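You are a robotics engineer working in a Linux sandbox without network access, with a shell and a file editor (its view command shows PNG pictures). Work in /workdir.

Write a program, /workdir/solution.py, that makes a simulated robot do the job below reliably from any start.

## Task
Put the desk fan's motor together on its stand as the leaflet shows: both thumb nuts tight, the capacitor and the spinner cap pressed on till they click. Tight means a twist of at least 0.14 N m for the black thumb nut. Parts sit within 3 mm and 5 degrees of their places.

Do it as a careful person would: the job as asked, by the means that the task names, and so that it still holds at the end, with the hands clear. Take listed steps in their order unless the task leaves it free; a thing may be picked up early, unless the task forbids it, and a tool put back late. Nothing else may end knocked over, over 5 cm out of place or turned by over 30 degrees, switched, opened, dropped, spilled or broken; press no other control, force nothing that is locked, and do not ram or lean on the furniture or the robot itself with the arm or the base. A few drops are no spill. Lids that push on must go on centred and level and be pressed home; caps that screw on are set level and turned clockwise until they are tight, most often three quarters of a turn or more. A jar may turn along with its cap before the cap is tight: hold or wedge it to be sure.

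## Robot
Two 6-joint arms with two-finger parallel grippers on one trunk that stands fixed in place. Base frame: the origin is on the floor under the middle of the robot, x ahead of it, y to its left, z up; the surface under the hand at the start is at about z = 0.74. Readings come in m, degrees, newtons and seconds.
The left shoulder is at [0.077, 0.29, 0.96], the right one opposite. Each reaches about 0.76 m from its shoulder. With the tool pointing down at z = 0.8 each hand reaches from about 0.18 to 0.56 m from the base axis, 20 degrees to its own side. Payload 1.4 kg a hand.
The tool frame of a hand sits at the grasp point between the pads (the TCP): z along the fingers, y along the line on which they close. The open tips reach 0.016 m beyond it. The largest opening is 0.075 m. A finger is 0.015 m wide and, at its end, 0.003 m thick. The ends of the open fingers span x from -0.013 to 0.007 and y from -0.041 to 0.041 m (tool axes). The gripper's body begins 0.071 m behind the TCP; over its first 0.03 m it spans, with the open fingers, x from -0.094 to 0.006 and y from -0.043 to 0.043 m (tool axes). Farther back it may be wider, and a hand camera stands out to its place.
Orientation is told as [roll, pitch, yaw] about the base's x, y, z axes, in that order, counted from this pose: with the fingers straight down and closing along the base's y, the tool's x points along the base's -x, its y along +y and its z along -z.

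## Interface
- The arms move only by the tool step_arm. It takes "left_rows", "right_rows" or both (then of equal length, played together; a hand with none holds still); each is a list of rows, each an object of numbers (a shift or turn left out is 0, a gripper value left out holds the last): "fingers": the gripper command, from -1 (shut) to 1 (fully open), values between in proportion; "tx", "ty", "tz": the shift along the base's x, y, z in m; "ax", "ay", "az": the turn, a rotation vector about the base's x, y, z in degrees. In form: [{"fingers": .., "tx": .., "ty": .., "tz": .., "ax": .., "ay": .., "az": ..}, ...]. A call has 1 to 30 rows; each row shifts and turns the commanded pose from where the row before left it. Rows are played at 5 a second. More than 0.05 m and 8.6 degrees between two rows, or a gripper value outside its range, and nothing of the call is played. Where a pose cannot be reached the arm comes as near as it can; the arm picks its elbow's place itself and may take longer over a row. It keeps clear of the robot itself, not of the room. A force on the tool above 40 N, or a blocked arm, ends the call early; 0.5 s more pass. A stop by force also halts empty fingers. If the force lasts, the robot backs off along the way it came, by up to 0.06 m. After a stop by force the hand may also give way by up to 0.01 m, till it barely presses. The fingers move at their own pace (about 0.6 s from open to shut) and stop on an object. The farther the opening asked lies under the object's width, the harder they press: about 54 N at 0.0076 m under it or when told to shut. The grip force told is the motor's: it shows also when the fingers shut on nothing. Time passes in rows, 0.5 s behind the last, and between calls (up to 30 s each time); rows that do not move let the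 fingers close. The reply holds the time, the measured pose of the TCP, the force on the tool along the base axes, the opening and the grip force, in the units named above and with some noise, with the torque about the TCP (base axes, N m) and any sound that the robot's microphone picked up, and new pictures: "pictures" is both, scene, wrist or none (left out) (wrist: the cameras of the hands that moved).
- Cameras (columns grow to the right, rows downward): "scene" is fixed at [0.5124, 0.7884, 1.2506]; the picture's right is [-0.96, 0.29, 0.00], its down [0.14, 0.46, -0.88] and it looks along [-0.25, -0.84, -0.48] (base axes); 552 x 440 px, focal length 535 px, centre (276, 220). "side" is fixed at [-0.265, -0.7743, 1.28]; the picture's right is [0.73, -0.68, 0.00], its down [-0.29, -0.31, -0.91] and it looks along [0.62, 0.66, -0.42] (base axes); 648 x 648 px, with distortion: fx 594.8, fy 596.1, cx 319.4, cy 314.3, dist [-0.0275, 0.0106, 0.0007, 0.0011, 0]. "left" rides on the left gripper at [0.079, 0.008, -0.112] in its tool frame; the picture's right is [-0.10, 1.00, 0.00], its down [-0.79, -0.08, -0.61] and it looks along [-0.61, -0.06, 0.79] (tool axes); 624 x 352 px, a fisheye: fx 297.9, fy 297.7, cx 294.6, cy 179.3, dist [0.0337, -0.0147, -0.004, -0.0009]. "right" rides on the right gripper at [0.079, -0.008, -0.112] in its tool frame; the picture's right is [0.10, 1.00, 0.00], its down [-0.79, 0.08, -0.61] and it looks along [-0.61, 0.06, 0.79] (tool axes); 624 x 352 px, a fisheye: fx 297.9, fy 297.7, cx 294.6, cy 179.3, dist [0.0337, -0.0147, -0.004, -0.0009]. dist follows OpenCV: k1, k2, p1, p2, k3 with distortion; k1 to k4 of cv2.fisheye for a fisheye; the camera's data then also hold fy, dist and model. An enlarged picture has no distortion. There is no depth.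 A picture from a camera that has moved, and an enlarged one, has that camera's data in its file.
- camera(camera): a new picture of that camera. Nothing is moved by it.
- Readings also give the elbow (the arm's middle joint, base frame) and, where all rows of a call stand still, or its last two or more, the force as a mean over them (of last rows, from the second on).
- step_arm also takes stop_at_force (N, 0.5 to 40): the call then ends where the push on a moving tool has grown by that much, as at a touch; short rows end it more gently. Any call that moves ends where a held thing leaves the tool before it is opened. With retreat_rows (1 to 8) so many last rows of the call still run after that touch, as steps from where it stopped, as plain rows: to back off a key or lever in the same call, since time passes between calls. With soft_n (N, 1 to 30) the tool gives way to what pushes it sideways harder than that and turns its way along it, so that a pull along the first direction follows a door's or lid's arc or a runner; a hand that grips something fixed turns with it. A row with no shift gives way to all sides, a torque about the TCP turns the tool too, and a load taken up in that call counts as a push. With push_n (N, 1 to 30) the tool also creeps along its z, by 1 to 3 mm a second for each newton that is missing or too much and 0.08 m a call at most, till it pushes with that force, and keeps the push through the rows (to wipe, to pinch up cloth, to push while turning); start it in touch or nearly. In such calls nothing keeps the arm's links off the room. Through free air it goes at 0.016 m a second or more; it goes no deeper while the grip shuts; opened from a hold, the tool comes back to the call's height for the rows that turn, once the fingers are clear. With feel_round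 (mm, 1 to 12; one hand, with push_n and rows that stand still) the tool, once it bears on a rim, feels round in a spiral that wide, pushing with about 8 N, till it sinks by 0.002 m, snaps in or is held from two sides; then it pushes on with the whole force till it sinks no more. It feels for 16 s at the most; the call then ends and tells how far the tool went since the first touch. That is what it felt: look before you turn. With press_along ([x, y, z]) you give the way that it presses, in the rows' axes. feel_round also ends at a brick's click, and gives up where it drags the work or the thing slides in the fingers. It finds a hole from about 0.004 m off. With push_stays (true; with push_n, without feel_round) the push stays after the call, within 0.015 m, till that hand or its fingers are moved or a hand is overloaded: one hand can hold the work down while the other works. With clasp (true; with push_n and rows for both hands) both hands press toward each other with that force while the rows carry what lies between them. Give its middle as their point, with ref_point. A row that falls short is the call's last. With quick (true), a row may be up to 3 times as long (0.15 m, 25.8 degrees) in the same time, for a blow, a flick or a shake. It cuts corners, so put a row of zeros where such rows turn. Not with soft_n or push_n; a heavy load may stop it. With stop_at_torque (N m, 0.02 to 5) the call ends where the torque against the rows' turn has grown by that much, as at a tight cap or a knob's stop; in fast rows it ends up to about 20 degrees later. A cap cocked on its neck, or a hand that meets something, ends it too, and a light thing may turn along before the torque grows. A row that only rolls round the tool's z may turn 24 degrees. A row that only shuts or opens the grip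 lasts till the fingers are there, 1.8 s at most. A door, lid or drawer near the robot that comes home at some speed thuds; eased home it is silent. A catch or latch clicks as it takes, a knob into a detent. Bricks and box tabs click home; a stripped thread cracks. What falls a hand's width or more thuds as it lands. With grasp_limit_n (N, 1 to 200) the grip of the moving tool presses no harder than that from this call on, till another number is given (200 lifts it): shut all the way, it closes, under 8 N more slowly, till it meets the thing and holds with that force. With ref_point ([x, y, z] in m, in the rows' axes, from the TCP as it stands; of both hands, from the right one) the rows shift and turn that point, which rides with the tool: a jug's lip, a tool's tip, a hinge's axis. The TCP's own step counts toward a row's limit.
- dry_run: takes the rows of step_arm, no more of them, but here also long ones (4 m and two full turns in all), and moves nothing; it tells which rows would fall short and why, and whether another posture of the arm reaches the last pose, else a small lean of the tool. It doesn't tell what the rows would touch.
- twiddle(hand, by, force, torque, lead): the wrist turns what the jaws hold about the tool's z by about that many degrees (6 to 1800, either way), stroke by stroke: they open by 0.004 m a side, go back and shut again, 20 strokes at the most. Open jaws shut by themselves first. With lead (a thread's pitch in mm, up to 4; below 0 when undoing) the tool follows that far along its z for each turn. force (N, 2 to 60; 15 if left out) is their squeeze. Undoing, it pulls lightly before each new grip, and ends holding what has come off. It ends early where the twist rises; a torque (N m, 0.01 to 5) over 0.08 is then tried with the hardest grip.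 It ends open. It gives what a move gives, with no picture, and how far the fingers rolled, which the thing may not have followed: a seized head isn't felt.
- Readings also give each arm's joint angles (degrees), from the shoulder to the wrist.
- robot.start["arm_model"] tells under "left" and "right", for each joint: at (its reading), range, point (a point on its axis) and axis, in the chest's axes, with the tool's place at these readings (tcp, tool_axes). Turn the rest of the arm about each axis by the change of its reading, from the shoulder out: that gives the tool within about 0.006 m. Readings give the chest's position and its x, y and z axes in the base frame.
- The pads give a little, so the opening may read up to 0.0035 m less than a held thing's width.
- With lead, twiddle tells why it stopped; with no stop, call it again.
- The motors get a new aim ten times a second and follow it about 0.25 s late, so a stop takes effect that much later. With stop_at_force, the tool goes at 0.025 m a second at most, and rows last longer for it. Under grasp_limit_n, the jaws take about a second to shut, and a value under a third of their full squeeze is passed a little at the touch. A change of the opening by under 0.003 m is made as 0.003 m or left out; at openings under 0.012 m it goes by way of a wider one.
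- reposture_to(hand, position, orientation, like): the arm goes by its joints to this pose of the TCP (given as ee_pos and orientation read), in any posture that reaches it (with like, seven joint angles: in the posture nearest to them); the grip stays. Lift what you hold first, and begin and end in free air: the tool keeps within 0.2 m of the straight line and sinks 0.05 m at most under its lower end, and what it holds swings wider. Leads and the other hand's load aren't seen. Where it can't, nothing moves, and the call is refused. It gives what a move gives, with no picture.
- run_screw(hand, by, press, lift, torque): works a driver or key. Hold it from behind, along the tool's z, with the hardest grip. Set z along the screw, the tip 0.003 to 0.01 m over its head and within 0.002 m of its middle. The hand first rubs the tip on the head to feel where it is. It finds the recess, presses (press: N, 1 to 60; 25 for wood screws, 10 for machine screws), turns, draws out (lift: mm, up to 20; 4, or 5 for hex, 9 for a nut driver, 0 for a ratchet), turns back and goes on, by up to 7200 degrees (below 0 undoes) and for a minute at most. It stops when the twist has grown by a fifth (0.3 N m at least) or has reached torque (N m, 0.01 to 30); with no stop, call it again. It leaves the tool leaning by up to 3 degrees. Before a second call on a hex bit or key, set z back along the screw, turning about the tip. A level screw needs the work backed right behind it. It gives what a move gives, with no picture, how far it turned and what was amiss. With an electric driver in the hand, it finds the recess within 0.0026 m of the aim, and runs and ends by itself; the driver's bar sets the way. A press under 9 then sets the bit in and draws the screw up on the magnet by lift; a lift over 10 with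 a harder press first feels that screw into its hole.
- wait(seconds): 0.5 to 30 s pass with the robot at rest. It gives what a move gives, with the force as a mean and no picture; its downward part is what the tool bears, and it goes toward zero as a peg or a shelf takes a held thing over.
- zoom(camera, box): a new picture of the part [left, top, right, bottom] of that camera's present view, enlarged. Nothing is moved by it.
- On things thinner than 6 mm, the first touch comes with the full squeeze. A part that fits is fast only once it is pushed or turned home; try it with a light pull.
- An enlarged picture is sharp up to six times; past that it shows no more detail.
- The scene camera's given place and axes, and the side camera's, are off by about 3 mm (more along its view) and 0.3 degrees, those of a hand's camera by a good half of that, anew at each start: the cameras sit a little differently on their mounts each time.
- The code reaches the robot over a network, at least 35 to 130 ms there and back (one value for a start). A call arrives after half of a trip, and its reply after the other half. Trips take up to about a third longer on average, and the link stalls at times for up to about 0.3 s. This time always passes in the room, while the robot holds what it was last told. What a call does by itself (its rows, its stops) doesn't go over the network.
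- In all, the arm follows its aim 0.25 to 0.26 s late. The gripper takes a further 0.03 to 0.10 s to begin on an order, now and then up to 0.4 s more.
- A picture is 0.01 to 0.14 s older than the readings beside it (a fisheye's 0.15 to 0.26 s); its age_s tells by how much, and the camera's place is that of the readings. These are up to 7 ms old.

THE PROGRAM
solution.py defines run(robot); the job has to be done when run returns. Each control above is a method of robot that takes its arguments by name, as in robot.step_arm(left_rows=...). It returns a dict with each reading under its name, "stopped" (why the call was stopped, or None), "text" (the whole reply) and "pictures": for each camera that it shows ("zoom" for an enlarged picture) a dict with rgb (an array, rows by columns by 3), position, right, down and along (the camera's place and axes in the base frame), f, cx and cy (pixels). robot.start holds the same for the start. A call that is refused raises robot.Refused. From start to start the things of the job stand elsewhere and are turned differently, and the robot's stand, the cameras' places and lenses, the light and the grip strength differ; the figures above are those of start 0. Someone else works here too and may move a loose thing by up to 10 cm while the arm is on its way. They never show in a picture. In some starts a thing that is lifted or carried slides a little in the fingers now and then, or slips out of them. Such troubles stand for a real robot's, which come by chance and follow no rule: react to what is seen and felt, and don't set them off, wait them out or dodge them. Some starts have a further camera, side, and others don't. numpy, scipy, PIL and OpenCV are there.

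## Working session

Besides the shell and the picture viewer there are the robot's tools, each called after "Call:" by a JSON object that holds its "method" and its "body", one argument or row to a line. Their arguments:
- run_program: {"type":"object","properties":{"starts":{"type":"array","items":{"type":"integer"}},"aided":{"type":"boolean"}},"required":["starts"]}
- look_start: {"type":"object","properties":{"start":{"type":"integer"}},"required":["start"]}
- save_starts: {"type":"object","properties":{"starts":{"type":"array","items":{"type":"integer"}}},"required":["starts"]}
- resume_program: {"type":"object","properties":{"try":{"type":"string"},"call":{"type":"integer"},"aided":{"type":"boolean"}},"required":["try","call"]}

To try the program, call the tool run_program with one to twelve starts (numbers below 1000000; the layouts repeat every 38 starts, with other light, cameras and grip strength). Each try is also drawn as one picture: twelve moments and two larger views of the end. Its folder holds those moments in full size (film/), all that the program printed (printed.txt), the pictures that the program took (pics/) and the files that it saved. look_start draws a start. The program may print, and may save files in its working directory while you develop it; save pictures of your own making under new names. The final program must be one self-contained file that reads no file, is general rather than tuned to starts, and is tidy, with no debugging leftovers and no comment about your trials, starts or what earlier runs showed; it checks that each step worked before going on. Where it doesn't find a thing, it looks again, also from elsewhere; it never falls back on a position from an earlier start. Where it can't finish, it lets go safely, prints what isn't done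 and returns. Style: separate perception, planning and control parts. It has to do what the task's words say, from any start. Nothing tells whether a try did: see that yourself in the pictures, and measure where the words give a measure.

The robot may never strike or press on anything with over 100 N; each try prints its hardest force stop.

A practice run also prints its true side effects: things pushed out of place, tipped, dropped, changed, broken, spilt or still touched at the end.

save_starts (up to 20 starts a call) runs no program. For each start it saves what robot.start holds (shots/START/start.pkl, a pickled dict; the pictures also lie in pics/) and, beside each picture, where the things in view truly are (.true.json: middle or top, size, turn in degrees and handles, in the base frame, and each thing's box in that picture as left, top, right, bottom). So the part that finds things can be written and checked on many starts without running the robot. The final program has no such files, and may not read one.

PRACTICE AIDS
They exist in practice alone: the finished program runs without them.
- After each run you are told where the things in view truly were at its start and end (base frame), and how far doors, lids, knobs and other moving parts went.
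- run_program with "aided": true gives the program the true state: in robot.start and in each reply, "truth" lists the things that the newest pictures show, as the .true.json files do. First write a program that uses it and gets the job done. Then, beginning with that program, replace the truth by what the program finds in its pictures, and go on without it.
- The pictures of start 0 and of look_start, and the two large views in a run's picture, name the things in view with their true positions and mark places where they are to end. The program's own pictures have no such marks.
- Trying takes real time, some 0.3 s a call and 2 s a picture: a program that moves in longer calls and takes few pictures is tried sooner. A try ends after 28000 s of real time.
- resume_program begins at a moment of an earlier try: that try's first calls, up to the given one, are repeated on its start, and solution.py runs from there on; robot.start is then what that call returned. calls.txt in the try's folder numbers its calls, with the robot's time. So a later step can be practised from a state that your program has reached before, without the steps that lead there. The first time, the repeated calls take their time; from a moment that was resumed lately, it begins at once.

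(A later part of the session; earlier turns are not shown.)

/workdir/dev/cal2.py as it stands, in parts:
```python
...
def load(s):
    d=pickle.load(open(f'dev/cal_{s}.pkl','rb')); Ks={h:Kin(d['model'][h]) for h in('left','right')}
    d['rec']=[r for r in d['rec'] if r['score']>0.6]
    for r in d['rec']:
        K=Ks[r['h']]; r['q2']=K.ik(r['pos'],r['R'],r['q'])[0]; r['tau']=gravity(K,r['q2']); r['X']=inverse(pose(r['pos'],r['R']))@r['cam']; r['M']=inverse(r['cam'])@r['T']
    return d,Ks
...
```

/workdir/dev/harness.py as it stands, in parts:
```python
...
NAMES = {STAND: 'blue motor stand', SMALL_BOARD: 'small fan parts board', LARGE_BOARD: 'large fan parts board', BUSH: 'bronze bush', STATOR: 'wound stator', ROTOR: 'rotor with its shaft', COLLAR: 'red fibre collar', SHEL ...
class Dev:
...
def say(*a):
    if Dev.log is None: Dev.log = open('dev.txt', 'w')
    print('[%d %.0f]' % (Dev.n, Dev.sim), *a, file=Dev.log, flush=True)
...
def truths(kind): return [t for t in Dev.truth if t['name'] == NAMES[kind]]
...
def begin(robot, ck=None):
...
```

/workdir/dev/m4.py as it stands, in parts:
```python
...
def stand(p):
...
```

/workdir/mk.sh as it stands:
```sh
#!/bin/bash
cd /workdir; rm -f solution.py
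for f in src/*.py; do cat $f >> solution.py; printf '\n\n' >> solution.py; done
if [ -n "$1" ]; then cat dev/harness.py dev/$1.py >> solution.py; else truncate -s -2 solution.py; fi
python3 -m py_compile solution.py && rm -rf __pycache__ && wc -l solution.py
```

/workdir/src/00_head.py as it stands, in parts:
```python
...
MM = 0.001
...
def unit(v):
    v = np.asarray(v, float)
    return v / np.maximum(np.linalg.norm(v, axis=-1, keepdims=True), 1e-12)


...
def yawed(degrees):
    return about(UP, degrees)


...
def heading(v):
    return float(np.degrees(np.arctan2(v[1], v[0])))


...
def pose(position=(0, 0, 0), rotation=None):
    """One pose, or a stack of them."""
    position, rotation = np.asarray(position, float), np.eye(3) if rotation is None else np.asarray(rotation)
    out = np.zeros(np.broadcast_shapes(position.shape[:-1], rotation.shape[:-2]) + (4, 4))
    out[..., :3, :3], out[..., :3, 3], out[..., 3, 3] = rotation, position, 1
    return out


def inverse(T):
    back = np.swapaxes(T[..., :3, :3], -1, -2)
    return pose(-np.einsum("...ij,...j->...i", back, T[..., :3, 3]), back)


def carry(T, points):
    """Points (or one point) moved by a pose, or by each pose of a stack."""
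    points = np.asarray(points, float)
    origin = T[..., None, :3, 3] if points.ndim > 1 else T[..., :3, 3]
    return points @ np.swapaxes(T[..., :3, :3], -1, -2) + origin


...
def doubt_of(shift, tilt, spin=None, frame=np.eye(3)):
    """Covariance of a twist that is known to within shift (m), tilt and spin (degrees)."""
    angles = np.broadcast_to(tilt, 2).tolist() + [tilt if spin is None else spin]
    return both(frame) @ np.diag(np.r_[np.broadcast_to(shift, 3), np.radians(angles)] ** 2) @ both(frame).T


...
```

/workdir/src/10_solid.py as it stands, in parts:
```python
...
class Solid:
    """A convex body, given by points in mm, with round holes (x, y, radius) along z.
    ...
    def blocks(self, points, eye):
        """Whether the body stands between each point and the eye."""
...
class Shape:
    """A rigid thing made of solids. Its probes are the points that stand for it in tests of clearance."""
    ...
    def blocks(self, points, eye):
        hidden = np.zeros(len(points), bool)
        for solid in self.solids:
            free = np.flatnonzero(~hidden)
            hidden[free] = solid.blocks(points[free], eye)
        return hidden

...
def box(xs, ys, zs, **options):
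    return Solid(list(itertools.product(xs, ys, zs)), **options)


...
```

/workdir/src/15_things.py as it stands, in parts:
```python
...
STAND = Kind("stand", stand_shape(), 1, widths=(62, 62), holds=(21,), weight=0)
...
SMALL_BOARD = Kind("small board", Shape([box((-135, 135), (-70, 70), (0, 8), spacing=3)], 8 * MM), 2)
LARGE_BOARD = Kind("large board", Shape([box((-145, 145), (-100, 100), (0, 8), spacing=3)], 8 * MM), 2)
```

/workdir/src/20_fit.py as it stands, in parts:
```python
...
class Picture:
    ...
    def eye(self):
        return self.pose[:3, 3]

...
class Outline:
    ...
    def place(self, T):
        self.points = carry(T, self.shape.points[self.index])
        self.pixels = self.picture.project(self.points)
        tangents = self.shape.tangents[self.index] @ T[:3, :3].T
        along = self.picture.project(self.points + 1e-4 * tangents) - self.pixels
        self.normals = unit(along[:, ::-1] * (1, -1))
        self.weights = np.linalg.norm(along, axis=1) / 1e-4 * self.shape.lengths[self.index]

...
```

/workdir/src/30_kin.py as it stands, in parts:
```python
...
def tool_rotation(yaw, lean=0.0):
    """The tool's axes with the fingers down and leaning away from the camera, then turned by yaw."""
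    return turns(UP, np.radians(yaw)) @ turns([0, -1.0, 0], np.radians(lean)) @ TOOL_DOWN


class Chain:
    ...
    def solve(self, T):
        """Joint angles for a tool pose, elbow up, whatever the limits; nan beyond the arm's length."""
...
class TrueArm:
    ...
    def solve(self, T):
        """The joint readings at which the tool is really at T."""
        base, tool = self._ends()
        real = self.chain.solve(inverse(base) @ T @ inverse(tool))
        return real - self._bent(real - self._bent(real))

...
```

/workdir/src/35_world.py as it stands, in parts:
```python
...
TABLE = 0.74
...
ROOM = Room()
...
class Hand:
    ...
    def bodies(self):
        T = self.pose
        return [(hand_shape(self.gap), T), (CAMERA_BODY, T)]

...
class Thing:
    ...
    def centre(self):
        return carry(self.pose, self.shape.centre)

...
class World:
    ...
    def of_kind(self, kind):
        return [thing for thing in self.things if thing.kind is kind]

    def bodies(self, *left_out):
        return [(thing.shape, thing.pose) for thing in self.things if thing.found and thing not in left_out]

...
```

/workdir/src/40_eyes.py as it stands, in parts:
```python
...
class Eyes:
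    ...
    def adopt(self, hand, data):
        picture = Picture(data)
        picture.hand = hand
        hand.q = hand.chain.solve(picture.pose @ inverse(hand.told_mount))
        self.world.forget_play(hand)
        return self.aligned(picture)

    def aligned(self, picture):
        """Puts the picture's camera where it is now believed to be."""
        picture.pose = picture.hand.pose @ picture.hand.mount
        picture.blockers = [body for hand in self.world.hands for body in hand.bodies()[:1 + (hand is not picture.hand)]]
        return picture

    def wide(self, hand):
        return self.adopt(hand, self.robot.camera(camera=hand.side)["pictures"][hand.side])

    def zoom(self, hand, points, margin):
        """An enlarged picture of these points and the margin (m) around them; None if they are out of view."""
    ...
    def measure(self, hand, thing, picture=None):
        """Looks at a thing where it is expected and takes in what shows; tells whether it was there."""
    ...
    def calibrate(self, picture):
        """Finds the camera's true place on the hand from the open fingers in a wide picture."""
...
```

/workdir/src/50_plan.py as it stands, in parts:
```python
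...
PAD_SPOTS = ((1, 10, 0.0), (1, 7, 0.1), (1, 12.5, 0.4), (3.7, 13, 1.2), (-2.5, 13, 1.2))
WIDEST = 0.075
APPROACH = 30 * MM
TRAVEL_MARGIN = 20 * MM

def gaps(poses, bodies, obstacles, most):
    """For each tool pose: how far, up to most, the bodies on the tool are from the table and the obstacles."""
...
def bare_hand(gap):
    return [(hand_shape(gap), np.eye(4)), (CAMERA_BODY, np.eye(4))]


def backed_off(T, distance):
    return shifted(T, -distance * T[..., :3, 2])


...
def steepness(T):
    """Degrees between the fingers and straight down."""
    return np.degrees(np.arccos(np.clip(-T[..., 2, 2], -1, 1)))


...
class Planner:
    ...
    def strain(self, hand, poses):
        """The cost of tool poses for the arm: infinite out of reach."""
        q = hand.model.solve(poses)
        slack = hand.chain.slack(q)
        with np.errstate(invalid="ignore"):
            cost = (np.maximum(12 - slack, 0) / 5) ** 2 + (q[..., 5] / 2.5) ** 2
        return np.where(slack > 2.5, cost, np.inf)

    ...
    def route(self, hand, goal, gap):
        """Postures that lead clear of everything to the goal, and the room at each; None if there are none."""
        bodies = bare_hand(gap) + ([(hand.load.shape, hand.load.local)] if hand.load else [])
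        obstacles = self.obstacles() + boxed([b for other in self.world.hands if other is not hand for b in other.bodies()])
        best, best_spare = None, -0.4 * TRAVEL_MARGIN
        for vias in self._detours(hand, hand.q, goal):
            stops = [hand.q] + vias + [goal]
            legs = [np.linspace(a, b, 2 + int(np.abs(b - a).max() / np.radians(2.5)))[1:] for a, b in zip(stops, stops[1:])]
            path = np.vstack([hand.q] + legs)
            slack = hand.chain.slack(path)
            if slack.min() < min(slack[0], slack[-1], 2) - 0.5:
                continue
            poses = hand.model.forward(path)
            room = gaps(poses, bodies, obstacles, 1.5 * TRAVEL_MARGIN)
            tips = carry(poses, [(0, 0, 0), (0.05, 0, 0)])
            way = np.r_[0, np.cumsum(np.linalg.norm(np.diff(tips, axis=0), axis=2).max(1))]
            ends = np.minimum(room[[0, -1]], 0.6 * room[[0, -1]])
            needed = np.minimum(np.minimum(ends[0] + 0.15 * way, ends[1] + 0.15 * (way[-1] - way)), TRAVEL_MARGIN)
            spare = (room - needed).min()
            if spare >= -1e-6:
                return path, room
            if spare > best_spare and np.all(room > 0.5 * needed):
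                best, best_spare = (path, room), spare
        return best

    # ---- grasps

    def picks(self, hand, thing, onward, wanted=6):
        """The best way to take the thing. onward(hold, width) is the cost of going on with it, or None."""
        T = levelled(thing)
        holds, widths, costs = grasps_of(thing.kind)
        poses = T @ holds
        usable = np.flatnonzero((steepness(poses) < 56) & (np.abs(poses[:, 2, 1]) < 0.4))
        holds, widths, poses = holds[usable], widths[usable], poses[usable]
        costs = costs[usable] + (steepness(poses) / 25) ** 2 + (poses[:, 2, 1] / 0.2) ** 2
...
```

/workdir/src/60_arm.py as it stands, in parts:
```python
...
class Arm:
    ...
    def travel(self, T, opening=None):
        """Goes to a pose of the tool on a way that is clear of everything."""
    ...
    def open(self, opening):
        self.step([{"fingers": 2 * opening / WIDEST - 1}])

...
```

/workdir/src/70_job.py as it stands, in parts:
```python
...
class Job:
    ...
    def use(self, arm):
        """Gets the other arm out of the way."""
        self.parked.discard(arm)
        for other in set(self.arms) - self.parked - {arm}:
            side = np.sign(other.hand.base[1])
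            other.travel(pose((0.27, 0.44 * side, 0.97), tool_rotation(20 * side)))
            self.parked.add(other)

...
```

```bash
cd /workdir; for r in runs/00[4-9]_* runs/01[0-2]_*; do echo "== $r $(awk '/^def guarded/{p=1} p' $r/solution.py | grep -c .)  $(grep -c -i 'stand' $r/dev.txt 2>/dev/null)"; done; awk '/^def run\(robot\)/{p=1} p' runs/008_start0/solution.py | tail -30 | cut -c1-240; grep -v match runs/008_start0/dev.txt | tail -32 | cut -c1-170
```

```text
== runs/004_start0 0  
== runs/005_start0 0  
== runs/006_start4 0  
== runs/007_start0 0  
== runs/007_start12 0  
== runs/007_start17 0  
== runs/007_start2 0  
== runs/007_start34 0  
== runs/007_start6 0  
== runs/008_start0 29  18
== runs/009_start0 22  0
== runs/010_start0 48  0
== runs/011_start0 39  29
== runs/011_start12 39  29
== runs/011_start6 39  27
== runs/012_start25 18  8
== runs/012_start31 18  18
def run(robot):
    job = begin(robot); w, e, P = job.world, job.eyes, job.planner; L, R = job.arms
    aided_survey(job); snapshot(job, 'survey')
    st = w.stand; job.use(L)
    grasp = job.take(L, st, lambda load, width: Reach(None, 0, 0, 0), 200)
    say('grasp', grasp.cost, steepness(grasp.pose)); L.step([{}, {}, {}])
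    T0 = L.hand.pose
    for k in range(4):
        L.glide(raised(L.hand.pose, 4 * MM)); L.step([{}, {}, {}], pictures='scene' if k == 3 else 'none'); tell_truth(STAND)
    e.measure(L.hand, st); e.measure(L.hand, w.boards[0], e.wide(L.hand))
    say('stand at', st.pose[:3, 3], tilt_of(st.pose))
    goal = pose((0.345, 0.02, TABLE + 8 * MM), yawed(heading(st.pose[:3, 0]) + 45))
    L.glide(goal @ inverse(st.local)); L.settle(goal @ inverse(st.local))
    L.glide(raised(goal, -9 * MM) @ inverse(st.local), 2 * MM); L.step([{}, {}, {}])
    job.let_go(L, ROOM, grasp.opening); T = st.pose
    w.place(st, ROOM, pose((*T[:2, 3], TABLE), yawed(heading(T[:3, 0]))), doubt_of((.003, .003, .0001), .02, 2))
    L.glide(raised(L.hand.pose, 40 * MM)); e.measure(L.hand, st)
    L.glide(raised(L.hand.pose, 60 * MM)); e.measure(L.hand, st); tell_truth(STAND); say(st.centre, heading(st.pose[:3, 0]))
    snapshot(job, 'moved')
    rng = np.random.default_rng(0)
    for k in range(10):
        T = shifted(L.hand.pose, rng.normal(size=3) * 2 * MM); say('target', k); L.settle(T, 0.2 * MM, tries=4)
[72 105]      glide [-0.99  0.86 -0.29] -> [-1.53  1.26 -1.23  0.25  0.37 -0.11] dq [ 0.05  0.03  0.35  0.27 -0.08 -0.38] lag [-0.04 -0.61  0.19  0.08  0.06 -0.21]
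[73 106]    step l 2  [344.8  -0.3 879.8] F [-0.8, 0.6, -1.7] M [-0.04, 0.02, -0.05] g 73.6  
[73 106]      glide [ 1.53 -1.26  1.23] -> [ 2.72 -1.67  2.27 -0.2  -0.51  0.13] dq [ 0.15 -0.03 -0.86 -0.08  0.26  0.23] lag [-0.14 -0.63  0.02 -0.2  -0.07  0.  ]
[74 107]    step l 2  [343.7  -0.4 878.3] F [1.1, -1.5, 0.3] M [-0.02, -0.02, -0.04] g 73.6  
[74 107]      glide [-2.72  1.67 -2.27] -> [ 1.8  -1.59  0.81 -0.3  -0.31 -0.12] dq [ 0.04  0.04  0.32 -0.28 -0.22 -0.24] lag [-0.03 -0.69  0.61  0.03 -0.39 -0.13]
[74 107] target 7
[75 108]    step l 2  [348.9  -0.3 879.4] F [-5.2, 4.2, -1.1] M [-0.06, 0.01, -0.01] g 73.6  
[75 108]      glide [ 2.73 -1.33  0.7 ] -> [ 1.18  0.22  0.32 -0.06 -0.11  0.05] dq [-0.47  0.6  -1.2   0.45  0.02 -0.19] lag [-0.2   0.44 -0.22  0.19 -0.03 -0.11]
[76 109]    step l 2  [345.8  -1.6 879. ] F [1.8, -0.3, 0.6] M [0.0, -0.06, -0.01] g 73.6  
[76 109]      glide [-1.18 -0.22 -0.32] -> [-0.62  0.1   0.   -0.13  0.28  0.13] dq [ 0.29 -0.02  0.16  0.13 -0.31  0.14] lag [ 0.21  0.    0.43  0.08 -0.12  0.03]
[77 110]    step l 2  [346.7  -1.4 878.9] F [-2.4, 2.3, -0.1] M [0.03, 0.05, 0.0] g 73.6  
[77 110]      glide [ 0.62 -0.1  -0.  ] -> [ 0.1   0.16 -0.12 -0.06  0.12 -0.12] dq [-0.03  0.06 -0.09 -0.07  0.15 -0.25] lag [ 0.28 -0.06 -0.21 -0.13  0.25  0.04]
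[78 111]    step l 2  [345.5  -1.  878. ] F [3.1, -1.7, 0.0] M [-0.06, 0.03, 0.0] g 73.6  
[78 111]      glide [-0.1  -0.16  0.12] -> [-0.93  0.74 -0.97  0.04  0.15 -0.08] dq [ 0.09 -0.12  0.39 -0.17  0.05  0.09] lag [ 0.26 -0.6   0.11  0.15  0.27  0.19]
[78 111] target 8
[79 112]    step l 2  [347.9   0.8 877.2] F [-1.6, 1.2, 0.9] M [0.05, 0.04, 0.05] g 73.6  
[79 112]      glide [ 1.81  0.19 -1.49] -> [-0.74  0.37  0.64 -0.23  0.02  0.15] dq [-0.48  0.01  0.21 -0.36 -0.18 -0.08] lag [-0.2   0.79 -0.64  0.07  0.18 -0.22]
[80 113]    step l 2  [347.   -0.5 875.8] F [-1.1, 1.9, -0.5] M [0.0, 0.01, -0.02] g 73.6  
[80 113]      glide [ 0.74 -0.37 -0.64] -> [-0.38  0.3  -0.7  -0.02  0.02 -0.1 ] dq [ 0.29  0.3  -0.17 -0.    0.15 -0.22] lag [ 0.26  0.7  -0.72  0.32  0.27 -0.08]
[81 114]    step l 2  [348.3  -1.1 876.1] F [-2.6, 3.2, -0.6] M [-0.02, 0.0, -0.02] g 73.6  
[81 114]      glide [ 0.38 -0.3   0.7 ] -> [ 0.93 -0.28 -0.41  0.16 -0.13 -0.01] dq [ 0.03  0.27 -0.52  0.27  0.24  0.11] lag [-0.03  0.46 -0.34  0.17  0.05  0.14]
[82 115]    step l 2  [349.    0.2 877. ] F [1.6, -0.7, -1.4] M [0.03, -0.05, -0.01] g 73.6  
[82 115]      glide [-0.93  0.28  0.41] -> [ 0.36 -0.24  0.46 -0.14  0.07  0.06] dq [-0.34 -0.2   0.15 -0.01 -0.36 -0.02] lag [-0.15 -0.64  0.38 -0.15 -0.08  0.  ]
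[82 115] target 9
[83 116]    step l 2  [345.3  -2.3 876. ] F [2.5, -2.4, 0.0] M [-0.01, 0.05, -0.04] g 73.6  
[83 116]      glide [-1.84 -0.92  0.44] -> [-0.46 -0.28 -1.37  0.33  0.   -0.15] dq [0.69 0.08 0.08 0.09 0.25 0.29] lag [ 0.08 -0.9   0.45 -0.08 -0.24  0.12]
[84 117]    step l 2  [346.7  -0.3 876.1] F [2.6, -2.2, -0.9] M [0.01, 0.0, -0.03] g 73.6  
[84 117]      glide [0.46 0.28 1.37] -> [-0.37  0.49 -1.27  0.19  0.06 -0.09] dq [-0.39 -0.15  0.23 -0.13 -0.14 -0.08] lag [-0.2  -0.91  0.29 -0.07 -0.26  0.06]
[85 118]    step l 2  [347.3  -1.7 879. ] F [2.6, -1.2, -0.8] M [0.04, 0.0, -0.06] g 73.6  
[85 118]      glide [ 0.37 -0.49  1.27] -> [ 0.27 -0.9   1.43 -0.25 -0.15  0.08] dq [ 0.01 -0.29 -0.18  0.02 -0.18  0.18] lag [-0.04 -0.69 -0.39  0.23 -0.14  0.01]
[86 120]    step l 2  [343.9   0.7 874.3] F [-2.5, 3.4, 0.5] M [-0.05, -0.02, 0.02] g 73.6  
[86 120]      glide [-0.27  0.9  -1.43] -> [-2.46  2.14 -2.93  0.39  0.35  0.08] dq [ 0.13  0.12  0.85 -0.17  0.14 -0.01] lag [-0.16  0.6  -0.45  0.42  0.11 -0.23]
```

```bash
cd /workdir; grep -E "TRUE|glide|grasp|stand at" runs/008_start0/dev.txt | sed -n '5,28p' | cut -c1-130; sed -n '/\[2[5-9] /p;/\[3[0-9] /p' runs/008_start0/dev.txt | grep step | cut -c1-120
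```

```text
[23 44]    step l 1 {'grasp_limit_n': 200} [392.3 -47.  778.9] F [-3.7, 2.8, 0.8] M [-0.3, -0.07, -0.01] g 61.7  
[23 44] grasp 0.8277743389014295 4.999588201209651
[25 46]      glide [0. 0. 4.] -> [-0.07 -0.29 -2.72 -0.09  0.04 -0.04] dq [-0.03 -0.12 -0.08  0.16 -0.1  -0.03] lag [ 0.03 -0.87 -
[26 48] TRUE stand [0.4, -0.017, 0.783] yaw 69.0 tilt 0 [0.74, 0.826]
[27 49]      glide [0. 0. 4.] -> [-0.17  0.02 -3.87  0.03  0.09 -0.03] dq [-0.03  0.06 -0.14  0.17 -0.04 -0.02] lag [ 0.03 -1.04 -
[28 50] TRUE stand [0.4, -0.017, 0.783] yaw 69.0 tilt 0 [0.74, 0.826]
[29 51]      glide [0. 0. 4.] -> [ 0.  0. -4.  0.  0.  0.] dq [0. 0. 0. 0. 0. 0.] lag [-0.   -0.98 -0.76  1.01 -0.   -0.  ]
[30 52] TRUE stand [0.4, -0.017, 0.783] yaw 69.0 tilt 0 [0.74, 0.826]
[31 53]      glide [0. 0. 4.] -> [ 0.  0. -4.  0.  0.  0.] dq [0. 0. 0. 0. 0. 0.] lag [-0.   -0.98 -0.76  1.01 -0.   -0.  ]
[32 54] TRUE stand [0.4, -0.017, 0.783] yaw 69.0 tilt 0 [0.74, 0.826]
[34 54] stand at [ 0.39 -0.03  0.74] 0.17480688919631387
[35 60]      glide [-47.63  49.05   6.03] -> [25.31 -0.48 -4.03  0.55 -5.89 -1.07] dq [ -3.32 -17.29  31.79 -16.43   6.18  40.37] 
[36 62]      glide [-25.31   0.48   4.03] -> [25.31 -0.45 -4.23  0.56 -5.89 -0.98] dq [ 0.1   0.02  0.02 -0.03  0.02  0.1 ] lag [ 
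[37 63]      glide [-25.31   0.45   4.23] -> [24.49  0.15 -4.24  0.49 -5.95 -0.78] dq [ 0.11 -0.26  0.48 -0.28 -0.    0.2 ] lag [ 
[38 64]      glide [-24.49  -0.15   4.24] -> [22.8   0.4  -4.55  0.42 -5.56 -0.57] dq [-0.04 -0.03  0.16  0.16 -0.28  0.24] lag [ 
[39 66]      glide [-22.8   -0.4    4.55] -> [23.09  0.51 -4.36  0.47 -5.65 -0.56] dq [ 0.02 -0.03 -0.   -0.01  0.09  0.  ] lag [ 
[40 69]      glide [-23.09  -0.51  -4.64] -> [21.5  -0.83  2.7   0.51 -5.53 -0.73] dq [ 0.09  0.29  0.01 -0.15 -0.03  0.11] lag [ 
[43 73]      glide [ 0.  0. 40.] -> [ 0.37  0.22  2.89  0.01 -0.2  -0.07] dq [-0.04 -4.93 -2.77  7.53  0.13 -0.07] lag [ 0.04 -0.7
[45 77]      glide [ 0.  0. 60.] -> [-0.58  0.5   2.21 -0.02 -0.09 -0.02] dq [-0.03 -5.13 -6.84 11.9   0.05 -0.03] lag [ 0.01 -0.7
[46 77] TRUE stand [0.371, 0.034, 0.783] yaw 113.0 tilt 0 [0.74, 0.826]
[47 79]      glide [ 0.25 -0.26  1.28] -> [-0.92  0.69  0.25  0.14  0.21  0.03] dq [-0.07 -0.03 -0.3   0.59 -0.04  0.03] lag [ 0.0
[48 80]      glide [ 0.92 -0.69 -0.25] -> [ 0.36  0.33 -0.46  0.08 -0.14  0.04] dq [ 0.04  0.02  0.1  -0.43  0.19 -0.01] lag [-0.0
[49 81]      glide [-0.36 -0.33  0.46] -> [-0.82 -0.22  0.15 -0.17  0.17  0.14] dq [ 0.08 -0.08  0.04  0.12 -0.39  0.12] lag [-0.0
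[50 82]      glide [ 0.82  0.22 -0.15] -> [ 1.04 -0.62  0.97 -0.11 -0.2  -0.19] dq [ 0.01  0.11 -0.41  0.03  0.28 -0.34] lag [-0.0
[25 46]    step l 2  [392.4 -47.1 780.2] F [-1.0, 1.2, -3.7] M [-0.21, -0.06, -0.04] g 61.7  
[26 48]    step l 3 {'pictures': 'none'} [392.4 -47.  780.1] F [-1.4, 1.2, -2.6] M [-0.14, -0.08, -0.01] g 61.7  
[27 49]    step l 2  [392.4 -46.8 780.2] F [-2.3, 1.5, -3.2] M [-0.13, -0.1, -0.02] g 61.7  
[28 50]    step l 3 {'pictures': 'none'} [392.4 -46.8 780.2] F [-2.5, 2.3, -4.1] M [-0.17, -0.08, 0.05] g 61.7  
[29 51]    step l 2  [392.4 -46.8 780.2] F [-1.8, 1.3, -3.6] M [-0.17, -0.11, 0.04] g 61.7  
[30 52]    step l 3 {'pictures': 'none'} [392.4 -46.8 780.2] F [-1.8, 2.6, -3.9] M [-0.19, -0.13, 0.04] g 61.7  
[31 53]    step l 2  [392.4 -46.8 780.2] F [-2.6, 2.2, -3.2] M [-0.18, -0.13, 0.03] g 61.7  
[32 54]    step l 3 {'pictures': 'scene'} [392.4 -46.8 780.2] F [-2.4, 2.1, -3.4] M [-0.15, -0.12, -0.02] g 61.7  
[35 60]    step l 13  [371.4   2.6 783.3] F [8.4, -4.6, -5.1] M [0.49, 0.1, -0.36] g 61.7  
[36 62]    step l 4  [370.9   2.1 783.1] F [8.5, -3.0, -5.6] M [0.44, 0.16, -0.43] g 61.7  
[37 63]    step l 4  [369.5   2.1 783.1] F [6.0, -1.0, -5.5] M [0.4, 0.07, -0.36] g 61.7  
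[38 64]    step l 4  [368.    2.6 782.7] F [5.7, -2.2, -6.3] M [0.28, -0.05, -0.29] g 61.7  
[39 66]    step l 4  [368.2   2.6 782.9] F [5.8, 0.2, -6.5] M [0.11, -0.04, -0.32] g 61.7  
```

```bash
cd /workdir; mkdir -p old; cp -r src old/src_a; python3 - <<'E'
p='src/50_plan.py'; s=open(p).read()
s=s.replace('''    # ---- grasps
''','''    # ---- views

    def view(self, hand, point, distance, shunned=(), facing=None):
        """A pose of the tool whose camera sees the point past the fingers, from about this distance, not along
        the shunned directions and, if facing is given, from that side or its opposite. None if there is none."""
        grid = np.meshgrid(np.arange(0, 360, 15), np.arange(-20, 41, 10), distance * np.array([0.85, 1, 1.2, 1.45]))
        yaws, leans, distances = (values.ravel() for values in grid)
        rotations = tool_rotation(yaws, leans)
        sights = rotations @ hand.mount[:3, :3] @ unit((0, -0.3, 1))
        eyes = point - sights * distances[:, None]
        poses = pose(eyes - rotations @ hand.mount[:3, 3], rotations)
        costs = self.strain(hand, poses) + 6 * (1 + sights[:, 2]) + (4 * np.log(distances / distance)) ** 2
        costs += np.nan_to_num(np.abs(hand.model.solve(poses) - hand.q).max(1)) / 3
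        for sight in shunned:
            costs += 8 * np.exp((sights @ sight - 1) / 0.06)
        if facing is not None:
            costs += 25 * np.maximum(0.55 - np.abs(sights @ facing), 0)
        costs[poses[:, 2, 3] > HIGHEST] = np.inf
        obstacles, others = self.obstacles(), [body for body in self.world.bodies() if not covers(body, point)]
        for k in np.argsort(costs)[:min(np.isfinite(costs).sum(), 150)]:
            hidden = any(shape.blocks(carry(inverse(T), [point]), carry(inverse(T), eyes[k]))[0] for shape, T in others)
            if not hidden and gaps(poses[k:k + 1], loaded_hand(hand, hand.gap), obstacles, 0.02)[0] > 0.015:
                return poses[k]
        return None

    # ---- grasps
''')
s=s.replace('''def backed_off(T, distance):''','''def loaded_hand(hand, gap):
    return bare_hand(gap) + ([(hand.load.shape, hand.load.local)] if hand.load else [])


def covers(body, point):
    """Whether the point lies within the box round a body, or just over it."""
    corners = carry(body[1], body[0].hull)
    return np.all(np.abs(point - np.clip(point, corners.min(0), corners.max(0))) < 3 * MM)


def backed_off(T, distance):''')
s=s.replace('''        bodies = bare_hand(gap) + ([(hand.load.shape, hand.load.local)] if hand.load else [])
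''','''        bodies = loaded_hand(hand, gap)
''')
s=s.replace("WIDEST = 0.075\n","WIDEST = 0.075\nHIGHEST = 0.985\n")
open(p,'w').write(s)
E
cat > dev/x3.py <<'E'
@guarded
def run(robot):
    job = begin(robot); w, e, P = job.world, job.eyes, job.planner; rec = []
    def keep(tag, p): rec.append(dict(tag=tag, side=p.hand.side, rgb=p.rgb, q=p.hand.q, gap=p.hand.gap, trail=p.hand.model.trail, oq=[h.q for h in w.hands], truth=Dev.truth)); return p
    for kind in (STAND, SMALL_BOARD, LARGE_BOARD):
        th, t = w.of_kind(kind)[0], truths(kind)[0]
        R = yawed(t.get('yaw', 0) + (90 if 'board' in kind.name else 0)); T = pose(np.array(t['centre']) - R @ kind.shape.centre, R); T[2, 3] = TABLE
        w.place(th, ROOM, T, doubt_of((.001, .001, .0001), .02, 0.5))
    w.fixtures.append((Shape([box((150, 900), (-700, 500), (740, 865), weight=0, spacing=50)], 50 * MM), np.eye(4)))
    w.fixtures.append((Shape([Solid([(360 + a, y, z) for a, z in ((165, 740), (165, 860), (330, 1020), (450, 1020), (450, 740)) for y in (-500, 500)], weight=0, spacing=10)], 10 * MM), np.eye(4)))
    for h in w.hands:
        f = e.calibrate(e.adopt(h, robot.start['pictures'][h.side])); say('mount', f.score)
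    for arm in job.arms[::-1]:
        h = arm.hand; side = np.sign(h.base[1]); job.use(arm); board = w.boards[int(side < 0)]
        ends = sorted((carry(board.pose, (x, 0, .01)) for x in (-.075, .075)), key=lambda p: p[0])
        for tag, point, d in (('mid', (0.44, 0, 0.76), 0.36), ('side', (0.43, 0.28 * side, 0.75), 0.36), ('near', ends[0], 0.3), ('far', ends[1], 0.3)):
            T = P.view(h, np.array(point), d); say(tag, T[:3, 3], steepness(T), heading(-T[:3, 0]))
            arm.travel(T); p = keep(tag, e.wide(h))
            for th in (w.stand, board): e.measure(h, th, p)
            if tag == 'mid': e.measure(h, w.stand)
            rec[-1]['pose'] = e.aligned(p).pose; rec[-1]['tool'] = h.pose
            if tag in ('near', 'far'):
                for t in list(rec[-1]['truth']):
                    kind = [k for k, n in NAMES.items() if n == t['name']]
                    c = np.array(t['centre'])
                    if kind and kind[0].seats and np.sign(c[1] - w.stand.centre[1]) == side and np.argmin([np.linalg.norm(c - x) for x in ends]) == (tag == 'far'):
                        z = e.zoom(h, [c], kind[0].shape.radius + 12 * MM)
                        if z: rec.append(dict(tag='zoom', side=h.side, rgb=z.rgb, pose=z.pose, focal=z.focal, centre=z.centre, tool=h.pose, gap=h.gap, what=t))
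    pickle.dump(dict(rec=rec, start={k: v for k, v in robot.start.items()}, mounts=[h.mount for h in w.hands], errors=[h.model.errors for h in w.hands], big=[t.pose for t in w.things[:3]]), open('rec.pkl', 'wb'))
E
./mk.sh x3
```

```text
1761 solution.py
```

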